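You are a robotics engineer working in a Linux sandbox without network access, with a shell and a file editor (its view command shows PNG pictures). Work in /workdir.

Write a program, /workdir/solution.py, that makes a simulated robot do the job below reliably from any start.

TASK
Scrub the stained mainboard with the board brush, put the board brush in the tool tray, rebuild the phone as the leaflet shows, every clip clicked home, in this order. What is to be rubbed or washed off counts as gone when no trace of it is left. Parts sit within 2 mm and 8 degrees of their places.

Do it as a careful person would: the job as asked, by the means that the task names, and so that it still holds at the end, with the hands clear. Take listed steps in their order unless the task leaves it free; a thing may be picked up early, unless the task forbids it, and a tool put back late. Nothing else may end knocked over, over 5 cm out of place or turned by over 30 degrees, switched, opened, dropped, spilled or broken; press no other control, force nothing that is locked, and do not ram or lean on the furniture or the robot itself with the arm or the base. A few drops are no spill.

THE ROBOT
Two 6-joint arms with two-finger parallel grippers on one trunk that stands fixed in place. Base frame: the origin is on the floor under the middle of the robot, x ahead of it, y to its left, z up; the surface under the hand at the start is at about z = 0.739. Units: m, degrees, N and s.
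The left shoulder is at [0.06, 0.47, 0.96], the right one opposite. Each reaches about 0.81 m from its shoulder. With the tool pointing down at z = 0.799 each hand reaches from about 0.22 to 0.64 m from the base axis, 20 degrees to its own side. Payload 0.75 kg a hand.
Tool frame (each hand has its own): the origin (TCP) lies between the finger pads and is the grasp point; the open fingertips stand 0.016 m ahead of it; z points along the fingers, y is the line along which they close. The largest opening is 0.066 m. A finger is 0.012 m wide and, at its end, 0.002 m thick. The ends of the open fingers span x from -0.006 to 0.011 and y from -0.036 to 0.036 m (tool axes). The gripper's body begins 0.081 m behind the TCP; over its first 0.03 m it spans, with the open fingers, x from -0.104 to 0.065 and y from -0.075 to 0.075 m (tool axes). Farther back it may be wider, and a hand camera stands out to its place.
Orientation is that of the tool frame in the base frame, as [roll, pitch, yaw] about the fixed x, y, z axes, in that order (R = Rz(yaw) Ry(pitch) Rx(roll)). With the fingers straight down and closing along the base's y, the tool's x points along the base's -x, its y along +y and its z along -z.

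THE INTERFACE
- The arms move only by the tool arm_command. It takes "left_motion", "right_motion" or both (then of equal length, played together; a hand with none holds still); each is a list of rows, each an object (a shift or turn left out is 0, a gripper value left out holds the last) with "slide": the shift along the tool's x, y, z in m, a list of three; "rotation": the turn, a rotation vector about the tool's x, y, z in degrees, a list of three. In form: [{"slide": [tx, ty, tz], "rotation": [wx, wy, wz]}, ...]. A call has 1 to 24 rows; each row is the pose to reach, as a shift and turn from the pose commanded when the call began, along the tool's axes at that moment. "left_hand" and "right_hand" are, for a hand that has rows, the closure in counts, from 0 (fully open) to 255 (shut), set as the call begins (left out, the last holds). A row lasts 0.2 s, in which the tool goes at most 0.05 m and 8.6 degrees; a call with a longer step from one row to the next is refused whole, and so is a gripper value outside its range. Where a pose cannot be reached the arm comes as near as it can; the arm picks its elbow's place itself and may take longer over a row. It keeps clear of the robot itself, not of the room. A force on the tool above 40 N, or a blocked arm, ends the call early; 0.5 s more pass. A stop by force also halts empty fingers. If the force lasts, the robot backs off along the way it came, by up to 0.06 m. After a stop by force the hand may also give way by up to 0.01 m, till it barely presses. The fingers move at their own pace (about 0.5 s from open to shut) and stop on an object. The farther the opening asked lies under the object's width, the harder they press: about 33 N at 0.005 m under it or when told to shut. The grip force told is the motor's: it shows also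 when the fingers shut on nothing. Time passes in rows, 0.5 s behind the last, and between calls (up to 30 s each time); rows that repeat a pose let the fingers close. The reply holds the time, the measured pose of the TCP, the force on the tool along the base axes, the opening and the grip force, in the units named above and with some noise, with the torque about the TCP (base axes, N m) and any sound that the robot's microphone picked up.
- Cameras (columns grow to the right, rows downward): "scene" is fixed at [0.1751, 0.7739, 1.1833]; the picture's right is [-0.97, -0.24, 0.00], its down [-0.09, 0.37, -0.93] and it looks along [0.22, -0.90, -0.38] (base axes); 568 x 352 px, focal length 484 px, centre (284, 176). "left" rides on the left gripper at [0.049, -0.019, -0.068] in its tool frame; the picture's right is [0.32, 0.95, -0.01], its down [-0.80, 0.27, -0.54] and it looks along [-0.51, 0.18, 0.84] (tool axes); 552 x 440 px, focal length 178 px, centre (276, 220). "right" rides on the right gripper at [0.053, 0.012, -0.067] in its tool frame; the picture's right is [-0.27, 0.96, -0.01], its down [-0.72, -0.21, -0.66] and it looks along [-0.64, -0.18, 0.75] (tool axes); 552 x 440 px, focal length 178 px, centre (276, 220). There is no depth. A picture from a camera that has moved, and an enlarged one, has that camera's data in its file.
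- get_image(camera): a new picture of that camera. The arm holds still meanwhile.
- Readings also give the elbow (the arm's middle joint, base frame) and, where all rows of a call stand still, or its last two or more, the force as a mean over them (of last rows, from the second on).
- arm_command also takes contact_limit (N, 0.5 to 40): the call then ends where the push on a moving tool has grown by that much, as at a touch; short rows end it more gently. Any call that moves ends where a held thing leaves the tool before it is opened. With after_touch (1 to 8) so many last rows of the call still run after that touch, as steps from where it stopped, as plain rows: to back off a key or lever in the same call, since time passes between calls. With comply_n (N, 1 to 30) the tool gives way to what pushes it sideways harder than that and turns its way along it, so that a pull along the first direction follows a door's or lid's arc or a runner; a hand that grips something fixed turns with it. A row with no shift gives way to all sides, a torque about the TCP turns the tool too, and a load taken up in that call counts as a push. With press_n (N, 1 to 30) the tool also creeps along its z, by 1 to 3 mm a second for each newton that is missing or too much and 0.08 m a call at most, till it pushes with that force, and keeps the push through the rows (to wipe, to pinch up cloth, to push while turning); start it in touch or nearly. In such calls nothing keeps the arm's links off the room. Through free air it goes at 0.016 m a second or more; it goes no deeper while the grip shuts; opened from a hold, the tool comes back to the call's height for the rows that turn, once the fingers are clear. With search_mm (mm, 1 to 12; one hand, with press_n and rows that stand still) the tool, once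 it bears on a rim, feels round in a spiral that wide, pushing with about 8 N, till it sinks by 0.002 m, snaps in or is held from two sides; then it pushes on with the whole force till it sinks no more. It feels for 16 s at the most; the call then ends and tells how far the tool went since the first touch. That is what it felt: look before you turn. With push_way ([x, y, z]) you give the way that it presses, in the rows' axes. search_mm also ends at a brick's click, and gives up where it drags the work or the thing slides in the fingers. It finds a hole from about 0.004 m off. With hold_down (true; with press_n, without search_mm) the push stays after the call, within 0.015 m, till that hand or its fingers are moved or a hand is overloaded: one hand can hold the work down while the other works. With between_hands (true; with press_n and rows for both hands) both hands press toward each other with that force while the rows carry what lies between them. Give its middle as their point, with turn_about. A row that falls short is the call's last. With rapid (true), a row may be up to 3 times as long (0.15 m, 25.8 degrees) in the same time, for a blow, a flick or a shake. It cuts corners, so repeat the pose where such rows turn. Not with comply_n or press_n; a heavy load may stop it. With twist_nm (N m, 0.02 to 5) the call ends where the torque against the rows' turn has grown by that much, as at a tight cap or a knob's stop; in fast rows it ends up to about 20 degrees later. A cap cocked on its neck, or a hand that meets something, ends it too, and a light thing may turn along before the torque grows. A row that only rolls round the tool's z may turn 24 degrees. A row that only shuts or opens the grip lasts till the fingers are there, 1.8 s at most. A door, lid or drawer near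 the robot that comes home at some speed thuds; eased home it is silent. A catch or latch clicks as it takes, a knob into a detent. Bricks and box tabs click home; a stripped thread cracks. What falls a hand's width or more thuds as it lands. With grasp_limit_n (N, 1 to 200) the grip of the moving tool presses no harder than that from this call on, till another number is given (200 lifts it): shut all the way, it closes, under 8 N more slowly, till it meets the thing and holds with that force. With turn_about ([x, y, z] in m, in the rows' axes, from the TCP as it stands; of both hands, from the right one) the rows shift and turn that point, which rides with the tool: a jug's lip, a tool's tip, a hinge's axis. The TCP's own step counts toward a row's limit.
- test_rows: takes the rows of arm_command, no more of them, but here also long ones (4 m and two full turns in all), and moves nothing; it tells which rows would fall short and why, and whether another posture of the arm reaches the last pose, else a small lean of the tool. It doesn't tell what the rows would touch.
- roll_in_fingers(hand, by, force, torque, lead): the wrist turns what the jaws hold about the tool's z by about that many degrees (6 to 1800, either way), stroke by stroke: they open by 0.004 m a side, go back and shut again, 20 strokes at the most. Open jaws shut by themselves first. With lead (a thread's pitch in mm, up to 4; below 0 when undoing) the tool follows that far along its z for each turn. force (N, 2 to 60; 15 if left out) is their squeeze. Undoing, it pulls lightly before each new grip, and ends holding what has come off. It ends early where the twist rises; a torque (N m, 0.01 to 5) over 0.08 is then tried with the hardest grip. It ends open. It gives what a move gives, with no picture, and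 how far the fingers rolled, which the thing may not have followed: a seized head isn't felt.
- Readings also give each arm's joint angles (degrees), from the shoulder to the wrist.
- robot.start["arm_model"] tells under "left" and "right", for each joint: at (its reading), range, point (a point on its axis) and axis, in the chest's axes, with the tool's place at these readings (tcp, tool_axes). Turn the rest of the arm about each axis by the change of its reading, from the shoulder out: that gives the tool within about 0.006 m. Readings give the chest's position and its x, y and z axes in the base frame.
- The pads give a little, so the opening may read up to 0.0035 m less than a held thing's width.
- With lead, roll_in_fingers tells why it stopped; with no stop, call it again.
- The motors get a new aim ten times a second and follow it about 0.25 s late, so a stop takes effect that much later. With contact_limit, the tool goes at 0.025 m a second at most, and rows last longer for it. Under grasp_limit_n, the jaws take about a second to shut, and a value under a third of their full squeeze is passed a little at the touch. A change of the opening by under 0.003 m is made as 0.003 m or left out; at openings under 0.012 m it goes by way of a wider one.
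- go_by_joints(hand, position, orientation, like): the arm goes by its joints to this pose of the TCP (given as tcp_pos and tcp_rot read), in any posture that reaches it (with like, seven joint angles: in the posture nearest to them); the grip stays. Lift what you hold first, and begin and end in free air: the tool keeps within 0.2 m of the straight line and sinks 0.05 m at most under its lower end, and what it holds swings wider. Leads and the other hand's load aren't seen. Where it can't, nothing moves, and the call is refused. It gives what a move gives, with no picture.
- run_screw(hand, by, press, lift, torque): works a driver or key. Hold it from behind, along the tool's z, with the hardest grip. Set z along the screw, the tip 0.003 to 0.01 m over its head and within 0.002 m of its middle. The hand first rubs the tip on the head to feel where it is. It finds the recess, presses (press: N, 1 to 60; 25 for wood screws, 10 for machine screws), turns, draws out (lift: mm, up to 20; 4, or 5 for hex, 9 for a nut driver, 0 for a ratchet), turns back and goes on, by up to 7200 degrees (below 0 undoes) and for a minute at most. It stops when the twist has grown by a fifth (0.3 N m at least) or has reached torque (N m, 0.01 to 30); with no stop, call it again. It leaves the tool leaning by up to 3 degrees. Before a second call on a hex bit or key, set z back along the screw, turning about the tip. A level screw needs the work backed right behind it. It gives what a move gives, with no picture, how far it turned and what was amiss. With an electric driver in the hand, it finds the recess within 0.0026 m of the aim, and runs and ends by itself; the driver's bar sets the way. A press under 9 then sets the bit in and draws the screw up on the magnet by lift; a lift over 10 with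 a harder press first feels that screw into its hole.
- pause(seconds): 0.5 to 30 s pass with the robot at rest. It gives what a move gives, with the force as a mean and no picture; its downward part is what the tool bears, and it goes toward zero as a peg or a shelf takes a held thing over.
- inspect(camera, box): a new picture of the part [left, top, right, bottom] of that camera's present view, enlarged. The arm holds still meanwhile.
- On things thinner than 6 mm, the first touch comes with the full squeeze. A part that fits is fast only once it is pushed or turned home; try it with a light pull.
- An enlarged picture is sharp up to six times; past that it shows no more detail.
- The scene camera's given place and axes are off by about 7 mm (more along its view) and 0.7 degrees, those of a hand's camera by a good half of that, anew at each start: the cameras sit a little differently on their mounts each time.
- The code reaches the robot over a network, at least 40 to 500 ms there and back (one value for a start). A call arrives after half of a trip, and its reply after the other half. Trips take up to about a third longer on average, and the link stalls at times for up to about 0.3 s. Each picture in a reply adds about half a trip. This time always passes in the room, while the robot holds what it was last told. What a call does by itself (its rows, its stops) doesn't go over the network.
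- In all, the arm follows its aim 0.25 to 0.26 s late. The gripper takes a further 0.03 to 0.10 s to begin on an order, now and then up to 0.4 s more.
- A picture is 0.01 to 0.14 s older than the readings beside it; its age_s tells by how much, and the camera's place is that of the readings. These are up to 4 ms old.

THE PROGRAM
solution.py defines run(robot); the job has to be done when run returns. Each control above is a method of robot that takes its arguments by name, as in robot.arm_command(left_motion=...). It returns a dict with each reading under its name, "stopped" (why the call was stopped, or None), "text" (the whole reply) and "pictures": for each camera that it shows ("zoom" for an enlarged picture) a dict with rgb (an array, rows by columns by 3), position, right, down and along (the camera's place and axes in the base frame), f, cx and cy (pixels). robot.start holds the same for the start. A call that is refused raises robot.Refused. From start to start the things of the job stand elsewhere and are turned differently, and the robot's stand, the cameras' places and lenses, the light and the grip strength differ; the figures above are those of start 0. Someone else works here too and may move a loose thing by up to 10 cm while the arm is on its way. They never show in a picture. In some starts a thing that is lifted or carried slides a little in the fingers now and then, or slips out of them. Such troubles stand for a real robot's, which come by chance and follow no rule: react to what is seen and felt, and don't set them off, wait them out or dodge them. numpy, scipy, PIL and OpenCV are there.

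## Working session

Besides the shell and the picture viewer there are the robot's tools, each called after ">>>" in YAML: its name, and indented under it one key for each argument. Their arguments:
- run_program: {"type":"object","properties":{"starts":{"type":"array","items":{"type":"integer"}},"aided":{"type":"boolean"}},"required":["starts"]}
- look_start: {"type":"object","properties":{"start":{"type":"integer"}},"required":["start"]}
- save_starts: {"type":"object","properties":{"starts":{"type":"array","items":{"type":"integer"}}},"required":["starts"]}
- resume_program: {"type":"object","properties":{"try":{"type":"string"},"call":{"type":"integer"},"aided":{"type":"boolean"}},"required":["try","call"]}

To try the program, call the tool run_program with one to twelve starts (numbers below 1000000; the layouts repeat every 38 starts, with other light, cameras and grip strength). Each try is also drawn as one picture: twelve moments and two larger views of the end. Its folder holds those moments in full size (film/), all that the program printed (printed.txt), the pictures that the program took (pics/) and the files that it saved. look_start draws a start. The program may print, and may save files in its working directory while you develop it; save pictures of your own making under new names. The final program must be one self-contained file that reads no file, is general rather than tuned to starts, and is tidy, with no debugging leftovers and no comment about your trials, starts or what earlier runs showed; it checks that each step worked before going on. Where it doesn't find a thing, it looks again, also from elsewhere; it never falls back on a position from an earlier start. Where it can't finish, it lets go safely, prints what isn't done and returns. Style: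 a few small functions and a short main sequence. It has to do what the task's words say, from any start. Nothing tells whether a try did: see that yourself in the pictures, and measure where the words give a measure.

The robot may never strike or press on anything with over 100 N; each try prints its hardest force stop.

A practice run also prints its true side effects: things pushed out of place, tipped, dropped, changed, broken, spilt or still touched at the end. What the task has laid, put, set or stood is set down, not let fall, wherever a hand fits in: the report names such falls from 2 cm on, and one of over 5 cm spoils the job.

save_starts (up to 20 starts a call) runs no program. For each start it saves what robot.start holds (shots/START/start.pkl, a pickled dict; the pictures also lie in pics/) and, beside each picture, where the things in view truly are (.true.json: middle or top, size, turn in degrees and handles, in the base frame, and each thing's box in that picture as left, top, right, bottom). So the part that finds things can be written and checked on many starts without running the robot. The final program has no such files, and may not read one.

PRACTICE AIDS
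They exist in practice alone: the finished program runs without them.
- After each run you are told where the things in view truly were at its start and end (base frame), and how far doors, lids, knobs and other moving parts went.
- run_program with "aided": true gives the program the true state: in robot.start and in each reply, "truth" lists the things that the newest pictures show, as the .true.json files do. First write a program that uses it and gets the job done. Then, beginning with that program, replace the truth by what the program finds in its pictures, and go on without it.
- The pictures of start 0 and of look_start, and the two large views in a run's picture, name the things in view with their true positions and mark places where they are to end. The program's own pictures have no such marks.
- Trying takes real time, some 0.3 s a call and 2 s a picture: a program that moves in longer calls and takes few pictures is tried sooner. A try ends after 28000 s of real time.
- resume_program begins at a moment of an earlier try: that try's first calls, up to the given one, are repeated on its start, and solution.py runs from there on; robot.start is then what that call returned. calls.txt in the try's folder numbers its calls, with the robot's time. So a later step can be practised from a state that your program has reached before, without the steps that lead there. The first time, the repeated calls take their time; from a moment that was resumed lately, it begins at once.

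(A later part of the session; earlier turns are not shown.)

```bash
cd /workdir && cat src/c_vision.py
```

```text
# ------------------------------------------------------------------ seeing

def camera_pose(picture):
    T = pose(np.array(picture["position"]) * 1000)
    T[:3, :3] = Rotation.from_matrix(np.stack([picture[axis] for axis in ("right", "down", "along")], 1)).as_matrix()
    return T


class View:
    """Pictures that one camera took without moving. Points are in the camera's axes."""

    def __init__(self):
        self.pictures, self.screens = [], []

    def add(self, picture):
        image = cv2.GaussianBlur(np.float32(picture["rgb"]), (0, 0), 0.7) + 12
        self.pictures.append((picture["f"], np.array([picture["cx"], picture["cy"]]) - 0.5, image))
        self.pictures.sort(key=lambda p: -p[0])

    def screen_off(self, bodies, keep=False):
        """Leave out what lies behind these convex bodies."""
        self.screens = self.screens if keep else []
        for corners in bodies:
            corners = np.c_[corners[:, :2], corners[:, 2].clip(3)]
            hull = corners[cv2.convexHull(np.float32(corners[:, :2] / corners[:, 2:]), returnPoints=False)[:, 0]]
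            self.screens.append(unit(np.cross(np.roll(hull, -1, 0), hull)))

    def flattened(self, plane, half, cell):
        """A view with just a square of a plane in it, as an eye far over it would see that; and this eye's pose."""
        image, shown = top_view(self, plane, half, cell)
        view, far = View(), 1e4
        view.pictures = [(far / cell, np.full(2, (len(image) - 1) / 2), np.where(shown[..., None], image, np.nan)[::-1].copy())]
        return view, plane @ pose(far * Z, 180 * X)

    def clear(self, points, margin=0.5):
        free = points[:, 2] > 10
        for normals in self.screens:
            free &= (points @ normals.T).max(1) > margin
        return free

    def sample(self, points):
        """The colours at rows of points, each row from the sharpest picture that holds it, and its focal length."""
        rays = points[..., :2] / np.maximum(points[..., 2:], 1)
        colours, focal = np.full(points.shape, 12, np.float32), np.zeros(len(points))
        for f, centre, image in self.pictures:
            pixels = np.float32(rays * f + centre)
            inside = (focal == 0) & ((pixels > 1) & (pixels < np.array(image.shape[1::-1]) - 2)).all((1, 2))
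            if inside.any():
                colours[inside], focal[inside] = cv2.remap(image, pixels[inside], None, cv2.INTER_LINEAR), f
        return colours, focal


class Edges:
    """How well the pictures show each edge point of a shape, at steps across the edge."""

    def __init__(self, view, edges, T, reach, step):
        points, ways, change = (part[view.clear(apply(T, edges[0]))] for part in edges)
        seen, along = apply(T, points), ways @ T[:3, :3].T
        across = unit(np.cross(seen, along))
        self.step, self.offsets = step, step * np.arange(-round(reach / step), round(reach / step) + 1)
        line = seen[:, None] + across[:, None] * self.offsets[:, None]
        colours, focal = view.sample(np.concatenate([line + s * along[:, None] for s in (-.3, 0, .3)], 1))
        ok = focal > 0
        colours = colours[ok].reshape(-1, 3, len(self.offsets), 3).mean(1)
        slope = 3 * gaussian_filter1d(colours, 1.2, axis=1, order=1, mode="nearest")
        self.pixel = seen[ok, 2] / focal[ok]
        contrast = slope / colours * np.maximum(1, self.pixel / step)[:, None, None]
        expected = np.nan_to_num(change[ok])[:, None]
        fitting = np.where(norm(expected, axis=2) > 0.5, (1.5 * (unit(contrast) * unit(expected)).sum(2) + .3).clip(0, 1), 1)
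        power = (contrast ** 2).sum(2)
        self.score, self.strength = fitting * power / (power + 0.2 ** 2), fitting * norm(slope, axis=2)
        self.weight = np.where(norm(change[ok], axis=1) < 0.3, 0.3, 1)
        self.points, across = points[ok], across[ok] @ T[:3, :3]
        self.slopes = np.c_[across, np.radians(np.cross(self.points, across))]

    def nearest(self, spread):
        """The offset of the likeliest edge at each point, and its score."""
        m, rows = self.strength, np.arange(len(self.strength))
        peak = np.pad((m[:, 1:-1] > m[:, :-2]) & (m[:, 1:-1] >= m[:, 2:]), ((0, 0), (1, 1)))
        merit = peak * self.score * np.sqrt(m) * np.exp(-0.5 * (self.offsets / spread) ** 2)
        k = merit.argmax(1).clip(1, len(self.offsets) - 2)
        a, b, c = m[rows, k - 1], m[rows, k], m[rows, k + 1]
        return (self.offsets[k] + self.step * (0.5 * (a - c) / (a - 2 * b + c - 1e-9)).clip(-1, 1),
                (peak * self.score)[rows, k])

    def best_move(self, covariance):
        """A random search, within the prior, for the small motion that puts most points on edges."""
        random, root = np.random.default_rng(0), np.linalg.cholesky(covariance)
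        some = np.arange(0, len(self.score), len(self.score) // 300 + 1)
        slopes = self.slopes[some] @ root / self.step
        typical = np.sqrt((slopes ** 2).sum(1).mean())
        best = np.zeros((1, 6))
        for spread in (1.3, 0.6, 0.3, 0.15):
            score = gaussian_filter1d(self.score[some], max(0.5, typical * spread / 5), axis=1) * self.weight[some, None]
            tries = np.r_[best, best[np.arange(1200) % len(best)] + spread * random.normal(size=(1200, 6))]
            k = (tries @ slopes.T + len(self.offsets) / 2).astype(int).clip(0, len(self.offsets) - 1)
            merit = score[np.arange(len(some)), k].mean(1) - 0.002 * (tries ** 2).sum(1)
            best = tries[np.argsort(-merit)[:12]]
        return root @ best[0]


def refine(view, shape, T, prior, move, search):
    """Improve the motion from T to a shape in a view, first searching within a covariance.

    Gives the share of the edges found, the motion, its information matrix and a narrower covariance to search.
    """
    start = T @ nudge(move)
    visible = shape.edges(inv(start)[:3, 3])
    edges = Edges(view, visible, start, 1, 1)
    if len(edges.pixel) < 12:
        return 0.0, move, np.zeros((6, 6)), None
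    fine = max(0.12, np.percentile(edges.pixel, 25))
    spread = edges.slopes.T @ edges.slopes / len(edges.slopes)
    doubt = np.sqrt(np.trace(spread @ search))
    edges = Edges(view, visible, start, 3.5 * doubt + 3 * fine, max(fine, doubt / 12))
    if len(edges.pixel):
        move = as_vector(nudge(move) @ nudge(edges.best_move(search)))
    for reach in (max(6 * fine, doubt / 2), 5 * fine, 4 * fine, 3.5 * fine):
        edges = Edges(view, visible, T @ nudge(move), reach + fine, max(0.7 * fine, reach / 10))
        offset, score = edges.nearest(reach / 1.5)
        noise = np.hypot(0.07, 0.3 * edges.pixel) * np.sqrt(5 / shape.step)
        step = np.zeros(6)
        for _ in range(4):
            found = score / (1 + ((offset - edges.slopes @ step) / (reach / 2)) ** 2) ** 2
            weighted = edges.slopes.T * (found * edges.weight / noise ** 2)
            step = np.linalg.solve(weighted @ edges.slopes + prior, weighted @ offset - prior @ move)
        move = as_vector(nudge(move) @ nudge(step))
    narrower = inv(prior + spread / (doubt / 4.5) ** 2) if doubt > 0.6 else None
    return found @ edges.weight / max(edges.weight.sum(), 10), move, weighted @ edges.slopes, narrower


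def fit(view, shape, T, covariance, hint=None):
    """Match a shape near the pose T, or near a hinted pose that tells its bearing and turn."""
    prior, search, best = inv(covariance), covariance, (-1, np.zeros(6))
    if hint is not None:
        ray, told = unit(inv(T)[:3, :3] @ hint[:3, 3]), np.diag([0, 0, 0, 0, 0, 0.1])
        told[:3, :3] = (np.eye(3) - np.outer(ray, ray)) / shape.step ** 2
        search = inv(prior + told)
        best = -1, search @ told @ as_vector(inv(T) @ hint)
    while search is not None:
        *result, search = refine(view, shape, T, prior, best[1], search)
        best = max(best, result, key=first)
    return best


def top_view(view, plane, half, cell):
    """A square of a plane as seen from straight above, and where the pictures show it."""
    steps = np.arange(-round(half / cell), round(half / cell)) * cell
    steps = (steps[:, None] + cell * np.array([.25, .75])).ravel()
    points = np.float32(plane[:3, 3] + steps[:, None] * plane[:3, 0] + steps[:, None, None] * plane[:3, 1])
    rays = points[..., :2] / np.maximum(points[..., 2:], 1)
    image, shown = np.ones(points.shape, np.float32), np.zeros(points.shape[:2], bool)
    for f, centre, picture in view.pictures[::-1]:
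        pixels = np.float32(rays * f + centre)
        layer = cv2.remap(picture, pixels, None, cv2.INTER_LINEAR, borderValue=np.nan)
        inside = np.isfinite(layer[..., 0])
        if (inside & shown).any():
            layer *= image[inside & shown].mean(0) / layer[inside & shown].mean(0)
        image[inside], shown = layer[inside], shown | inside
    shown &= view.clear(points.reshape(-1, 3), 2).reshape(shown.shape)
    image, shown = (cv2.resize(np.float32(a), None, fx=.5, fy=.5, interpolation=cv2.INTER_AREA) for a in (image, shown))
    return image, cv2.erode(shown, np.ones((5, 5))) > 0.9


def features(image):
    """Per pixel: the direction of the edge there, and its signed steps in brightness and in two colour differences."""
    mix = np.float32([[.58, 1.4, -.8], [.58, 0, 1.6], [.58, -1.4, -.8]])
    tone = np.log(cv2.GaussianBlur(image, (0, 0), 0.6)) @ mix
    gx, gy = cv2.Sobel(tone, -1, 1, 0) / 4, cv2.Sobel(tone, -1, 0, 1) / 4
    scale = 1 / np.sqrt((gx ** 2 + gy ** 2).sum(2, keepdims=True) + 0.3 ** 2)
    gx, gy = gx * scale, gy * scale
    return np.dstack([(gx ** 2 - gy ** 2).sum(2), 2 * (gx * gy).sum(2), gx, gy])


class Survey:
    """Searches a square of a plane for shapes that lie flat in it."""

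    def __init__(self, view, plane, half, cell, background=None):
        self.plane, self.cell = plane, cell
        self.image, self.shown = top_view(view, plane, half, cell)
        self.size = cv2.getOptimalDFTSize(len(self.image))
        self.background = background or min(TRAY_WHITE, 1.3 * np.median(np.append(self.image[self.shown], 100)))
        seen = features(self.image) * self.shown[..., None]
        self.spectra = [self.spectrum(a) for a in (seen, (seen ** 2).sum(2), np.float32(self.shown))]

    def spectrum(self, a):
        return fft.rfft2(a, (self.size, self.size), axes=(0, 1))

    def find(self, shape, yaws, count=1, attitude=np.eye(4)):
        """The best places of a shape, as (likeness, pose before the camera)."""
        drawing = shape.drawing(self.cell, self.background, attitude)
        n, best, turn = len(drawing), -1, 0
        span = len(self.image) - n + 1
        for yaw in yaws:
            turned = cv2.warpAffine(drawing, cv2.getRotationMatrix2D(((n - 1) / 2,) * 2, -float(yaw), 1), (n, n),
                                    borderMode=cv2.BORDER_REPLICATE)
            model, area = features(turned[..., :3]), cv2.dilate(turned[..., 3], np.ones((7, 7)))
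            power = (model ** 2).sum(2)
            products = [a * self.spectrum(b).conj() for a, b in zip(self.spectra, (model, area, power))]
            common, seen, shown = (fft.irfft2(p, (self.size, self.size))[:span, :span]
                                   for p in (products[0].sum(2), *products[1:]))
            likeness = 2 * common / (seen + np.maximum(shown, 0.7 * power.sum()))
            best, turn = np.maximum(best, likeness), np.where(likeness > best, yaw, turn)
        places = []
        for _ in range(count):
            row, column = np.unravel_index(best.argmax(), best.shape)
            x, y = (np.array([column, row]) + (1 - span) / 2) * self.cell
            T = pose([x, y, 0], turn[row, column] * Z) @ attitude
            places.append((best[row, column], self.plane @ T @ pose(-shape.face * Z)))
            best = np.where(np.hypot(*(np.indices(best.shape).T - [row, column]).T) < n / 4, -1, best)
        return places

    def spots(self, count):
        """Places, as poses before the camera, where something small stands out from even ground."""
        def around(image, ring):
            return np.array([np.roll(image, np.round(shift / self.cell).astype(int), (0, 1)) for shift in ring])
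        tone = np.log(self.image)
        ring = around(tone, disc(24)[::2])
        ground = np.median(ring, 0)
        inner, outer = (norm(a - ground, axis=3).clip(0, 0.6) for a in (around(tone, [*disc(3)[2::8], *disc(7)[::4]]), ring))
        rough, line = np.sort(outer, 0)[:12].mean(0), np.minimum(outer[:8], outer[8:]).max(0)
        merit = np.float32((inner.mean(0) - 2 * rough - line / 2) * around(self.shown, disc(20)[::4]).all(0))
        peaks = np.argwhere((merit == cv2.dilate(merit, np.ones((9, 9)))) & (merit > 0.08))
        peaks = peaks[np.argsort(-merit[tuple(peaks.T)])[:count]]
        return [self.plane @ pose([x, y, 0]) for y, x in (peaks + (1 - len(merit)) / 2) * self.cell]


def guesses(thing, view, eye, point, within):
    """For each way that a thing may lie: how like it something near the point looks, and its pose in the room."""
    shape, ray = thing.shape, unit(eye[:3, 3] - point)
    facing = np.degrees(np.arccos(ray[2])) * unit(np.cross(Z, ray))
    flat, square_on = (Survey(view, inv(eye) @ pose(point, turn), shape.radius + 5 * shape.step + within, shape.step)
                       for turn in (0 * Z, facing))
    found = [(flat if tilt(attitude) % 180 == 0 else square_on).find(shape, yaws, 1, attitude)[0]
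             for attitude, yaws in thing.lies()]
    return [(likeness, eye @ T) for likeness, T in found]


def size_noise(T):
    """The covariance of a pose before the camera that comes of judging its distance by its size."""
    ray = np.r_[0.008 * inv(T)[:3, 3], 0, 0, 0]
    return np.outer(ray, ray)


def triangulate(shape, sights, T, depth=2, doubt=(.7, .7, .7, 10, 10, 6)):
    """Fit a shape near the pose T in several sights. Gives the share of its edges found, and its pose."""
    ray = np.r_[depth * unit((inv(T) @ sights[0][1])[:3, 3]), 0, 0, 0]
    P, qualities = np.diag(doubt) ** 2, []
    for view, eye in 2 * sights:
        P = P + 0.4 ** 2 * np.eye(6) + np.outer(ray, ray) * (len(qualities) < 2)
        S = P + 4 * size_noise(inv(eye) @ T) + 0.3 ** 2 * np.eye(6)
        quality, move, information = fit(view, shape, inv(eye) @ T, S)
        T, P = T @ nudge(P @ np.linalg.solve(S, move)), P - P @ information @ inv(np.eye(6) + S @ information) @ P
        qualities.append(quality)
    return np.prod(qualities[len(sights):]) ** (1 / len(sights)), T


def off_colour(shape, sights, T):
    """How far the colours that some sights show on a shape at the pose T are from its own."""
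    points, misses = np.concatenate(np.linspace(shape.hull, shape.hull.mean(0), 5)[1:]), [[0]]
    for view, eye in sights:
        seen = apply(inv(eye) @ T, points)
        labels, sides, _ = shape.cast((inv(T) @ eye)[:3, 3], points)
        colours, focal = view.sample(seen[:, None])
        own = shape.colours[labels]
        miss, vivid = np.log(colours[:, 0]) - own, np.ptp(own, axis=1)
        light, hue = abs(miss.mean(1) + 0.3 * sides) - 0.7 - vivid / 2, np.ptp(miss, axis=1) - 0.3 - vivid / 2
        misses.append(np.nan_to_num(np.maximum(light, hue).clip(0, 0.5))[(labels > 0) & (focal > 0) & view.clear(seen)])
    return np.median(np.concatenate(misses))


def recognise(thing, sights, point, within):
    """A score for the pose near the point that explains two sights best, and that pose. A sight is a view and its eye."""
    def evidence(result):
        likeness, quality, T = result
        shown, usual = (len(shape.edges(eye)[0]) for eye in ((inv(T) @ sights[0][1])[:3, 3], np.array([20, 30, 150])))
        return likeness + (quality - 0.3) * min(1, shown / usual) - 0.1 * (tilt(T) > 60)

    shape, eyes, found = thing.shape, np.array([eye[:3, 3] for _, eye in sights]), []
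    for pair in zip(*(guesses(thing, *sight, point, within) for sight in sights)):
        rays = [apply(T, shape.face * Z) for _, T in pair] - eyes
        stretch, gap = np.linalg.lstsq(rays.T * [1, -1], eyes[1] - eyes[0], rcond=None)[:2]
        cross = gap.sum() < 2.5 ** 2 and abs(stretch - 1).max() < 0.25
        found += [(likeness, sights[::1 - 2 * k], pose(cross * (stretch[k] - 1) * rays[k]) @ T, 3.5 if cross else 8)
                  for k, (likeness, T) in enumerate(pair)]
    found = sorted(found, key=lambda guess: (tilt(guess[2]) > 1, -guess[0]))[:7]
    likeness, quality, T = max(((guess[0], *triangulate(shape, *guess[1:])) for guess in found), key=evidence)
    if thing.fold == 4:
        quality, T = max((triangulate(shape, sights, T @ spin(yaw * Z)) for yaw in range(0, 90, 15)), key=first)
    DEBUG.guess(thing, likeness, quality, T)
    return likeness + quality - thing.small * off_colour(shape, sights, T), T


class Clutter:
    """Where two sights show edges around a thing, which the fingers had better keep away from."""
    CELL = 0.8

    def __init__(self, thing, sights):
        plane, maps = pose([*thing.middle[:2], thing.foot + 6]), []
        for view, eye in sights:
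            view.screen_off([apply(inv(eye) @ thing.pose, thing.shape.hull)], keep=True)
            image, shown = top_view(view, inv(eye) @ plane, thing.shape.radius + 28, self.CELL)
            maps.append((features(image)[..., 2:] ** 2).sum(2) ** 2 * shown)
        self.frame, self.map = inv(plane) @ thing.pose, cv2.GaussianBlur(np.mean(maps, 0), (0, 0), 2)

    def __call__(self, points):
        cells = (apply(self.frame, points) / self.CELL + len(self.map) / 2).astype(int).clip(0, len(self.map) - 1)
        return self.map[cells[:, 1], cells[:, 0]].mean()


class Thing:
    """Something whose pose is tracked: in the room, or in the tool's axes while a hand holds it.

    fold tells in how many turns about its z it looks the same, roughness how far off its shape can make it seem,
    loose whether it may lie on another face, and seen where it last was before a camera.
    """
    roughness, loose, seen = np.zeros(6), False, None

    def __init__(self, name, shape, fold=1):
        self.name, self.shape, self.fold, self.pose, self.hand, self.slot = name, shape, fold, None, None, None

    @property
    def place(self):
        return self.hand.tool @ self.pose if self.hand else self.pose

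    @property
    def middle(self):
        return apply(self.place, self.shape.face * Z)

    @property
    def foot(self):
        return apply(self.place, self.shape.hull)[:, 2].min()

    def lies(self, coarse=1):
        """Attitudes and turns to search it in: upright; if it is loose, upside down; if also chunky, all between."""
        step, tips = coarse * np.clip(130 / self.shape.radius, 3, 15), self.loose and self.shape.radius < 20
        return ([(spin(lean * X), np.arange(0, 360 / self.fold, step)) for lean in (0, 180)[:1 + tips]]
                + [(spin(lean * X) @ spin(side * Z), np.arange(0, 360, step)) for lean in (28, 55, 90, 125, 152)
                   for side in np.arange(0, 360 / self.fold, 45 * coarse) if tips and self.shape.high[2] > self.shape.radius / 3])


class Belief:
    """A Kalman filter over the arms' errors, the height of the table and the poses of things."""
    # per arm: six joint offsets, three bends under weight, a shift of the shoulder and the camera's seat
    ARM_DOUBT = np.array([.7, 1.5, 2, 2.5, 2.5, 2, .7, 1.2, .4, 2, 2, 2, 2.5, 2.5, 4, .3, .3, .3])
    ARM_DRIFT = np.array([0, 0, 0, .04, .04, .04, 0, 0, 0, .25, .25, .25, 0, 0, 0, 0, 0, 0])
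    READING = np.diag([.1, .1, .1, .04, .04, .04]) ** 2

    def __init__(self, table):
        self.state, self.covariance, self.things = np.array([table], float), np.array([[12.0 ** 2]]), []
        self.lasting = [0]      # what only views of the phone and of the fingers may change

    @property
    def table(self):
        return self.state[0]

    def reserve(self, doubt):
        slot = np.arange(len(self.state), len(self.state) + len(doubt))
        self.state, self.covariance = np.pad(self.state, (0, len(slot))), np.pad(self.covariance, (0, len(slot)))
        self.loosen(slot, doubt)
        return slot

    def loosen(self, slot, doubt):
        self.covariance[slot, slot] += np.square(doubt)

    def put(self, thing, T, doubt, hand=None):
        """Start a thing afresh. In the room, the doubt of its height counts from the table."""
        if thing.slot is None:
            thing.slot = self.reserve(np.zeros(6))
            self.things.append(thing)
        thing.pose, thing.hand, P = T, hand, self.covariance
        P[thing.slot], P[:, thing.slot] = 0, 0
        if hand is None:
            P[thing.slot[:3]] = np.outer(T[2, :3], P[0])
            P[:, thing.slot[:3]] = np.outer(P[:, 0], T[2, :3])
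        self.loosen(thing.slot, doubt)

    def expect(self, arm, thing):
        """The thing's pose before the arm's camera, how that depends on the state, and its covariance."""
        T = inv(arm.mount if thing.hand is arm else arm.eye) @ thing.pose
        H = np.zeros((6, len(self.state)))
        H[:, thing.slot], H[:, arm.slot[12:]] = np.eye(6), -adjoint(inv(T))
        noise = 1e-2 * self.READING
        if thing.hand is not arm:
            from_tool = adjoint(inv(arm.mount @ T))
            H[:, arm.slot[:12]] = -from_tool @ arm.sensitivity()
            noise = from_tool @ self.READING @ from_tool.T
        return T, H, H @ self.covariance @ H.T + noise + np.diag(thing.roughness) ** 2 + size_noise(T) * (thing is not arm.fingers)

    def observe(self, arm, view, thing, least=0.35, hints=(None,)):
        """Match a thing in a view and learn from it if it is there. Gives the share of its edges found, or 0."""
        T, H, S = self.expect(arm, thing)
        quality, move, information = max((fit(view, thing.shape, T, S, hint) for hint in hints), key=first)
        surprise = np.sqrt(move @ inv(S) @ move)
        DEBUG.fit(arm, view, thing, T, S, move, quality, surprise)
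        if quality < least or surprise > 7:
            return 0
        thing.seen = T @ nudge(move)
        self.update(H, S, move, information, self.lasting if isinstance(thing, Item) else [])
        return quality

    def update(self, H, S, move, information, frozen):
        PH = self.covariance @ H.T
        change, gain = PH @ np.linalg.solve(S, move), PH @ information @ inv(np.eye(6) + S @ information) @ PH.T
        change[frozen] = gain[np.ix_(frozen, frozen)] = 0
        self.covariance -= gain
        self.covariance = (self.covariance + self.covariance.T) / 2 + np.diag(0.02 * change) ** 2
        self.state += change
        for thing in self.things:
            thing.pose = thing.pose @ nudge(change[thing.slot])
```

```bash
cd /workdir && cat src/d_parts.py src/e_arm.py
```

```text
class Item(Thing):
    """A thing to be carried.

    grips: middle, direction and width of the places to pinch it, and what speaks against each;
    waist: at what height it is pinched; depth: how far under that the fingertips reach.
    """

    def __init__(self, name, fold, grips, waist, depth):
        super().__init__(name, Shape(PRISMS[name]), fold)
        self.grips, self.waist, self.depth = grips, waist, depth
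        self.small, self.thin = self.shape.radius < 12, depth > waist
        self.clutter, self.misses = None, []
        self.loose = name in ("wide camera", "main camera")


class Part(Item):
    """A part of the phone, with its place in the frame.

    button: the point of it that is pressed; span: how far apart the fingertips stand there, along its x and y.
    """

    def __init__(self, name, seat, *description, button, span=(0, 0), clip=True):
        super().__init__(name, *description)
        self.seats = [pose(seat, 360 * k / self.fold * Z) for k in range(self.fold)]
        self.button, self.span, self.clip, self.home, self.worked = button, span, clip, False, False

    def nearest_seat(self, T):
        return max(self.seats, key=lambda seat: seat[:, 0] @ T[:, 0])


def across(length, width):
    return [(0, 0, 0, width, 0), (0, 0, 90, length, 0)]


def square(width):
    return across(width, width) + [(0, 0, yaw, 1.4 * width, 3) for yaw in (45, 135)]


def around(diameter):
    return [(0, 0, yaw, diameter, 0) for yaw in range(0, 180, 15)]


HEAD_GRIP, HANDLE_GRIPS = [(75, 0, 0, 10.2, 0)], [(x, 0, 0, 13, abs(x + 15) / 60) for x in (-55, -15, 10, 45)]


def phone_parts():
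    """The parts in the order of the leaflet."""
    return [
        Part("selfie camera", (-67, 6.5, FLOOR), 4, square(7.85), 2.4, 1.4, button=4.2 * Z),
        Part("coin motor", (-67, -24, FLOOR), 24, around(9.8), 2.2, 1.8, button=3.1 * Z, clip=False),
        Part("earpiece", (-67, -8, FLOOR), 2, across(7.4, 13.8), 2.2, 1.4, button=3 * Z, clip=False),
        Part("wide camera", (-48, 22, FLOOR), 4, square(10.75), 2.4, 1.8, button=5.8 * Z),
        Part("main camera", (-63.5, 22, FLOOR), 4, square(12.7), 2.4, 1.8, button=5.9 * Z),
        Part("stained mainboard", (-29.65, 0, FLOOR), 1, [(-12.85, -7, 90, 33, 0), (-20, -9.45, 0, 45.5, 4)], 1.5, 3,
             button=(-13, -4, 2.75), span=(18, 16), clip=False),
        Part("loudspeaker", (62.7, 18.4, FLOOR), 2, across(20, 26.6), 2.4, 1.8, button=3.8 * Z, span=(10, 12)),
        Part("charging board", (62.8, -14.3, FLOOR), 1, across(19.85, 34.85), 1.5, 3,
             button=(0, -2, 2.3), span=(10, 9), clip=False),
        Part("flat battery", (13.25, 4.1, FLOOR), 1, [(x, 0, 0, 55.2, (x / 20) ** 2) for x in (0, -14, 14, -28, 28)], 2.3, 2,
             button=4.4 * Z, span=(40, 40), clip=False),
        Part("link ribbon", (25.8, -28.3, FLOOR + 2.8), 2, [(0, 0, 0, 6, 0)], 0.9, 2.4, button=1.8 * Z),
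        Part("board shield", (-42.3, 0, FLOOR + 3.8), 1, [(0, -5, 90, 32.4, 0), (-7, -8.45, 0, 42.8, 4)], 0.5, 2.7,
             button=(0.5, -2, 0.6), span=(16, 16)),
        Part("fingerprint sensor", (-36, 0, FLOOR + 4.7), 24, around(11.6), 1.2, 3, button=1.6 * Z),
        Part("back cover", (0, 0, 8.6), 1, [(-53, -10, 0, 49.4, 0), (-58.6, 0, 90, 33.4, 0.5)], 1.1, 2.9,
             button=0.8 * Z, span=(30, 30)),
        Part("camera bezel", (-55.6, 21.9, 10.4), 2, across(33.9, 19), 1.1, 2.6, button=1.2 * Z, span=(27.4, 12))]


# -------------------------------------------------------------------- arms

class Trouble(Exception):
    """A step did not work."""


class Lost(Exception):
    """A thing is nowhere to be found."""


def rows_between(A, B, shift, turn):
    """In how many steps of at most this shift and turn the pose A gets to B."""
    move = as_vector(inv(A) @ B)
    return int(max(norm(move[:3]) / shift, norm(move[3:]) / turn)) + 1


def hand_pose(tip, yaw, lean=0):
    """The tool pose with the fingertips there, pointing down and leaning toward the heading yaw."""
    return pose(tip, yaw * Z) @ spin((180 - lean) * Y) @ pose(-TIP)


class Arm:
    """One arm, commanded joint by joint so that its sag and friction can be allowed for."""
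    # Command minus angle, in the middle of the friction, for the levers of the upper arm, the forearm and the hand.
    SAG = -np.array([[0, 0, 0], [.96, .64, .13], [0, .45, .08], [0, 0, 0], [0, 0, .35], [0, 0, 0]])
    FRICTION = np.array([.33, .66, .42, .14, .12, .27])     # half the dead band; the shoulder's per degree of sag
    SCATTER = np.array([.06, .12, .18, .14, .2, .12])       # of where a joint comes to rest
    CREEP = np.array([.015, .01, .01, .2, .2, .15])         # the step at which the friction builds up
    STIFFNESS = np.radians([43, 265, 227, 10, 37, 10.4]) * 1000     # N mm per degree
    LIFT_LIMIT = 69.9

    def __init__(self, robot, belief, side):
        self.robot, self.belief, self.side = robot, belief, side
        self.slot, self.load, self.clicks, self.q = belief.reserve(belief.ARM_DOUBT), None, 0, 0
        belief.lasting += list(self.slot)
        self.fence = SHOULDER["right"][1]       # how far to the right it goes of its own accord
        self.read(robot.start)
        picture = robot.start["pictures"][side]
        self.focal, self.middle = picture["f"], np.array([picture["cx"], picture["cy"]])
        self.given_mount, self.mount_readings = inv(forward(side, self.q)) @ camera_pose(picture), []
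        self.command, self.trim, self.friction = self.q, np.zeros(6), self.FRICTION
        self.trim_doubt, self.friction_doubt = (0.5 * self.SCATTER) ** 2, (0.12 * self.FRICTION) ** 2
        self.fingers = Thing("fingers", None)
        belief.put(self.fingers, np.eye(4), np.zeros(6), self)

    def call(self, control, **arguments):
        try:
            reply = getattr(self.robot, control)(**arguments)
        except self.robot.Refused as refusal:
            raise Trouble(f"{control} was refused: {refusal}") from None
        self.clicks += sum(line.count("snap") for line in reply["text"].splitlines() if line.startswith("heard"))
        return reply

    # what is known about it

    def read(self, reply):
        def value(name):
            return np.array(reply[f"{self.side}_{name}"], float)
        before, self.q = self.q, np.delete(value("joint angles"), 2)
        self.travel = min(1, norm((self.q - before) * [1, 1, .5, 1, .5, .3]) / 30)
        self.belief.loosen(self.slot, np.sqrt(self.travel) * self.belief.ARM_DRIFT)
        self.poses = [pose(value("tcp_pos") * 1000,
                           Rotation.from_euler("xyz", value("tcp_rot"), degrees=True).as_rotvec(degrees=True))]
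        self.angles, self.force, self.opening = self.q, value("contact_force"), 1000 * value("opening")
        self.squeeze, self.reply, self.view = value("finger_force"), reply, View()
        self.fuse()

    def fuse(self):
        """The joint angles that agree best with all readings taken at this posture."""
        back = inv(forward(self.side, self.angles))
        weight = np.sqrt(len(self.poses)) / np.array([.12, .12, .12, .05, .05, .05])
        miss = np.mean([as_vector(back @ T) for T in self.poses], 0)
        A = np.r_[jacobian(self.side, self.angles) * weight[:, None], np.eye(6) / 0.04]
        self.q = self.angles + np.linalg.lstsq(A, np.r_[miss * weight, np.zeros(6)], rcond=None)[0]

    @staticmethod
    def levers(q):
        return np.sin(np.radians([q[1] + 11, q[1] + q[2], q[1] + q[2] + q[4]]))

    def bending(self, q):
        """How each offset and bend of the error model shows in the joints."""
        return np.c_[np.eye(6), np.eye(6)[:, [1, 2, 4]] * (self.levers(q) - [.85, .95, 0])]

    def sensitivity(self):
        J = jacobian(self.side, self.q + self.offsets(self.q))
        return np.c_[J @ self.bending(self.q), np.r_[self.tool[:3, :3].T, np.zeros((3, 3))]]

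    def offsets(self, q):
        return self.bending(q) @ self.belief.state[self.slot[:9]]

    def pose_at(self, q):
        return pose(self.belief.state[self.slot[9:12]]) @ forward(self.side, q + self.offsets(q))

    def joints_for(self, T):
        q = inverse(self.side, pose(-self.belief.state[self.slot[9:12]]) @ T)
        return q - self.offsets(q - self.offsets(q))

    @property
    def tool(self):
        return self.pose_at(self.q)

    @property
    def tip(self):
        return apply(self.tool, TIP)

    @property
    def mount(self):
        return self.given_mount @ nudge(self.belief.state[self.slot[12:]])

    @property
    def eye(self):
        return self.tool @ self.mount

    # its camera

    def snap(self, point=None, size=0):
        """Add a picture to the view from this posture: whole, or enlarged to a patch of that size at the point."""
        while self.travel > 0.01:
            self.read(self.call("pause", seconds=0.5))
        if point is None:
            picture = self.call("get_image", camera=self.side)["pictures"][self.side]
        else:
            seen = apply(inv(self.eye), point)
            scale = self.focal / max(seen[2], 10)
            half = self.middle * np.clip(size * scale / (2 * self.middle[1]), 1 / 6, 1)
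            centre = np.clip(seen[:2] * scale + self.middle, half, 2 * self.middle - half)
            box = [float(v) for v in np.r_[centre - half, centre + half]]
            picture = self.call("inspect", camera=self.side, box=box)["pictures"]["zoom"]
        told = camera_pose(picture) @ inv(self.given_mount)
        self.mount_readings.append(as_vector(inv(told) @ self.poses[0]))
        self.poses.append(told @ nudge(np.mean(self.mount_readings, 0)))
        self.fuse()
        self.view.add(picture)
        DEBUG.picture(self, picture)

    def sight(self, hiding=()):
        """The view from this posture, but for what the fingers and these things hide, and its eye."""
        bodies = [apply(self.tool, blade) for blade in Fingers(self.opening).blades(60)]
        bodies += [apply(thing.place, thing.shape.points) for thing in hiding]
        self.view.screen_off([apply(inv(self.eye), body) for body in bodies])
        return self.view, self.eye

    def hints(self, thing, within, yaws=(-6, -3, 0, 3, 6)):
        """Poses before the camera that a search for a thing finds within so many mm of its place."""
        (T, _, S), shape = self.belief.expect(self, thing), thing.shape
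        ray = inv(T)[:3, 3]
        doubt = np.sqrt(ray @ S[:3, :3] @ ray) / (ray @ ray)
        planes = [pose(k * doubt * T[:3, 3]) @ T @ pose(shape.face * Z)
                  for k in ((-1.6, -0.8, 0, 0.8, 1.6) if doubt * shape.radius > 1.5 * shape.step else (0,))]
        return [None] + [Survey(self.view, plane, shape.radius + 5 * shape.step + within, shape.step).find(shape, yaws)[0][1]
                         for plane in planes]

    def see(self, thing, least=0.35, within=0, hiding=(), **options):
        """Match a thing in the pictures taken at this posture. Gives the share of its edges found, or 0."""
        if thing is not self.fingers:
            self.sight(hiding)
        return self.belief.observe(self, self.view, thing, least, self.hints(thing, within, **options) if within else [None])

    # its motion

    def dead_band(self, q):
        """What the friction's measure is multiplied by: the shoulder's grows with its load."""
        return np.array([1, -self.SAG[1] @ self.levers(q), 1, 1, 1, 1])

    def lead(self, q, ways=0, force=np.zeros(3)):
        """The command that brings the joints, moving these ways, to these angles with the fingertips exerting a force."""
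        force = force @ forward(self.side, q)[:3, :3]
        give = np.degrees(jacobian(self.side, q).T) @ np.r_[force, np.radians(np.cross(TIP, force))] / self.STIFFNESS
        return q + self.SAG @ self.levers(q) + self.trim + ways * self.friction * self.dead_band(q) + give

    def swing(self, T):
        """Go through free air by the joints. This also sets the command to a known pose."""
        q = self.lead(self.joints_for(T))
        aim = forward(self.side, q)
        angles = Rotation.from_matrix(aim[:3, :3]).as_euler("xyz", degrees=True)
        self.read(self.call("go_by_joints", hand=self.side, position=list(aim[:3, 3] / 1000), orientation=list(angles),
                            like=list(np.insert(q, 2, 0))))
        self.command = q

    def send(self, commands, opening=None, **options):
        """Play rows of joint commands."""
        if opening is not None:
            options[f"{self.side}_hand"] = int(round(255 * np.clip(1 - opening / 66, 0, 1)))
        rows = [self.command]
        for q in np.minimum(commands, [360, self.LIFT_LIMIT, 360, 360, 360, 360]):
            n = rows_between(forward(self.side, rows[-1]), forward(self.side, q), 46, 8)
            rows += list(np.linspace(rows[-1], q, n + 1)[1:])
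        for k in range(1, len(rows), 24):
            chunk, back = rows[k:k + 24], inv(forward(self.side, self.command))
            moves = [as_vector(back @ forward(self.side, q)) for q in chunk]
            options[f"{self.side}_motion"] = [{"slide": list(m[:3] / 1000), "rotation": list(m[3:])} for m in moves]
            self.read(self.call("arm_command", **options))
            self.command = self.q if self.reply["stopped"] else chunk[-1]
            DEBUG.move(self)
            if self.reply["stopped"] and (self.load or "left the tool" not in self.reply["stopped"]):
                raise Trouble(self.reply["stopped"])
            if self.load and self.opening < 2:
                raise Trouble(f"the {self.load.name} left the tool")
            if self.reply["stopped"]:
                return self.send(rows[k:])
            if "out of reach" in self.reply["text"]:
                self.swing(pose([2, 0, 2]) @ self.tool)

    def grip(self, opening, rows=3, **options):
        self.send([self.command] * rows, opening, **options)

    def go(self, *goals, pace=30, force=0, **options):
        """Move the tool in straight lines through these poses, easing out of the first and into the last."""
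        poses = [self.tool]
        for start, goal in zip([self.tool, *goals], goals):
            n = rows_between(start, goal, pace, 6.5)
            poses += [between(start, goal, step / n) for step in range(1, n + 1)]
        poses[1:1] = [between(*poses[:2], 0.3)]
        poses[-1:-1] = [between(*poses[-2:], 0.65)]
        path = [self.joints_for(T) for T in poses[1:]]
        ways = np.tanh(np.diff([self.q, *path], axis=0) / self.CREEP)
        self.send([self.lead(q, way, -force * Z) for q, way in zip(path, ways)], **options)

    def rise(self, height, pace=6):
        self.go(raised(self.tool, height), pace=pace)

    def adjust(self, step):
        """Make one small step of the joints, and learn their trim and friction from the miss."""
        before, way = self.q, np.tanh(step / self.CREEP)
        command = self.lead(before + step, way)
        if abs(command - self.command)[:3].max() < 0.15 and not step[1]:
            # The motors ignore a command that barely changes, so vary the shoulder's within its dead band.
            command[1] += np.copysign(0.2, command[1] - self.command[1])
        self.send([command])
        stuck = (abs(self.q - before) < 0.04) * [1, 1, 1, 0, 0, 1]
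        miss, way = (before + step - self.q + 0.1 * way * stuck).clip(-.5, .5), way * self.dead_band(before)
        gain = (step != 0) / (self.trim_doubt + way ** 2 * self.friction_doubt + self.SCATTER ** 2)
        self.trim = (self.trim + gain * self.trim_doubt * miss).clip(-2.5 * self.SCATTER, 2.5 * self.SCATTER)
        self.friction = (self.friction + gain * self.friction_doubt * way * miss).clip(*np.outer([.5, 1.6], self.FRICTION))
        self.trim_doubt = self.trim_doubt * (1 - gain * self.trim_doubt) + (0.02 * self.FRICTION) ** 2
        self.friction_doubt = self.friction_doubt * (1 - gain * way ** 2 * self.friction_doubt) + (0.02 * self.FRICTION) ** 2

    def steer(self, goal, points, across, upright, tries=40):
        """Adjust the joints till these points of the tool are within so many mm of where the goal has them."""
        scale = np.r_[np.tile([across, across, upright], len(points)), 2.5, 2.5, 2.5]
        self.trim_doubt = np.maximum(self.trim_doubt, (0.3 * self.SCATTER) ** 2)
        for attempt in range(tries + 1):
            T = self.tool
            J = np.kron(np.eye(2), T[:3, :3]) @ jacobian(self.side, self.q + self.offsets(self.q))
            levers = np.radians(np.dot(points, T[:3, :3].T))
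            A = np.vstack([J[:3] + np.cross(J[3:].T, lever).T for lever in levers] + [J[3:]]) / scale[:, None]
            miss = np.r_[(apply(goal, points) - apply(T, points)).ravel(), as_vector(goal @ inv(T))[3:]] / scale
            DEBUG.steer(self, attempt, miss * scale, len(points))
            if abs(miss).max() < 1 + attempt / tries or attempt == tries:
                DEBUG.steered(self)
                return abs(miss).max() < 2
            self.adjust(self.best_step(A, miss))

    @staticmethod
    def best_step(A, miss):
        """The step that removes the miss with the fewest of the three heavy joints, which stay put when unused."""
        for heavy in ((0, 0, 0), (0, 1, 0), (0, 0, 1), (1, 0, 0), (0, 1, 1), (1, 1, 0), (1, 1, 1)):
            used = A * [*heavy, 1, 1, 1]
            step = np.linalg.solve(used.T @ used + 0.3 * np.eye(6), used.T @ miss)
            if abs(A @ step - miss).max() < 0.85 - 0.15 * sum(heavy):
                break
        return step

    def push(self, force, T):
        """Bear down with this force on what holds the tool up at the pose T."""
        command = self.lead(self.joints_for(T), np.sign(force) * np.eye(6)[1], -force * Z)
        self.send([(self.command + command) / 2, command])

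    def drag(self, shift, turn, force=2.5):
        """Bear down lightly, and pull harder and harder till the fingertips have shifted and turned so far."""
        goal, pull = pose(self.tip + shift, turn * Z) @ pose(-self.tip) @ self.tool, np.zeros(3)
        for _ in range(10):
            miss = apply(goal, TIP) - self.tip
            pull += 0.45 * unit(miss * [1, 1, 0])
            q = self.joints_for(raised(goal, -miss[2] - 0.3))
            self.send([self.lead(q, np.tanh((q - self.q) / self.CREEP), pull - force * Z)])
            DEBUG.say("   drag", apply(goal, TIP) - self.tip, self.force)
            if (apply(goal, TIP) - self.tip) @ unit(shift) < 0.3:
                break
        self.push(force, self.tool)
```

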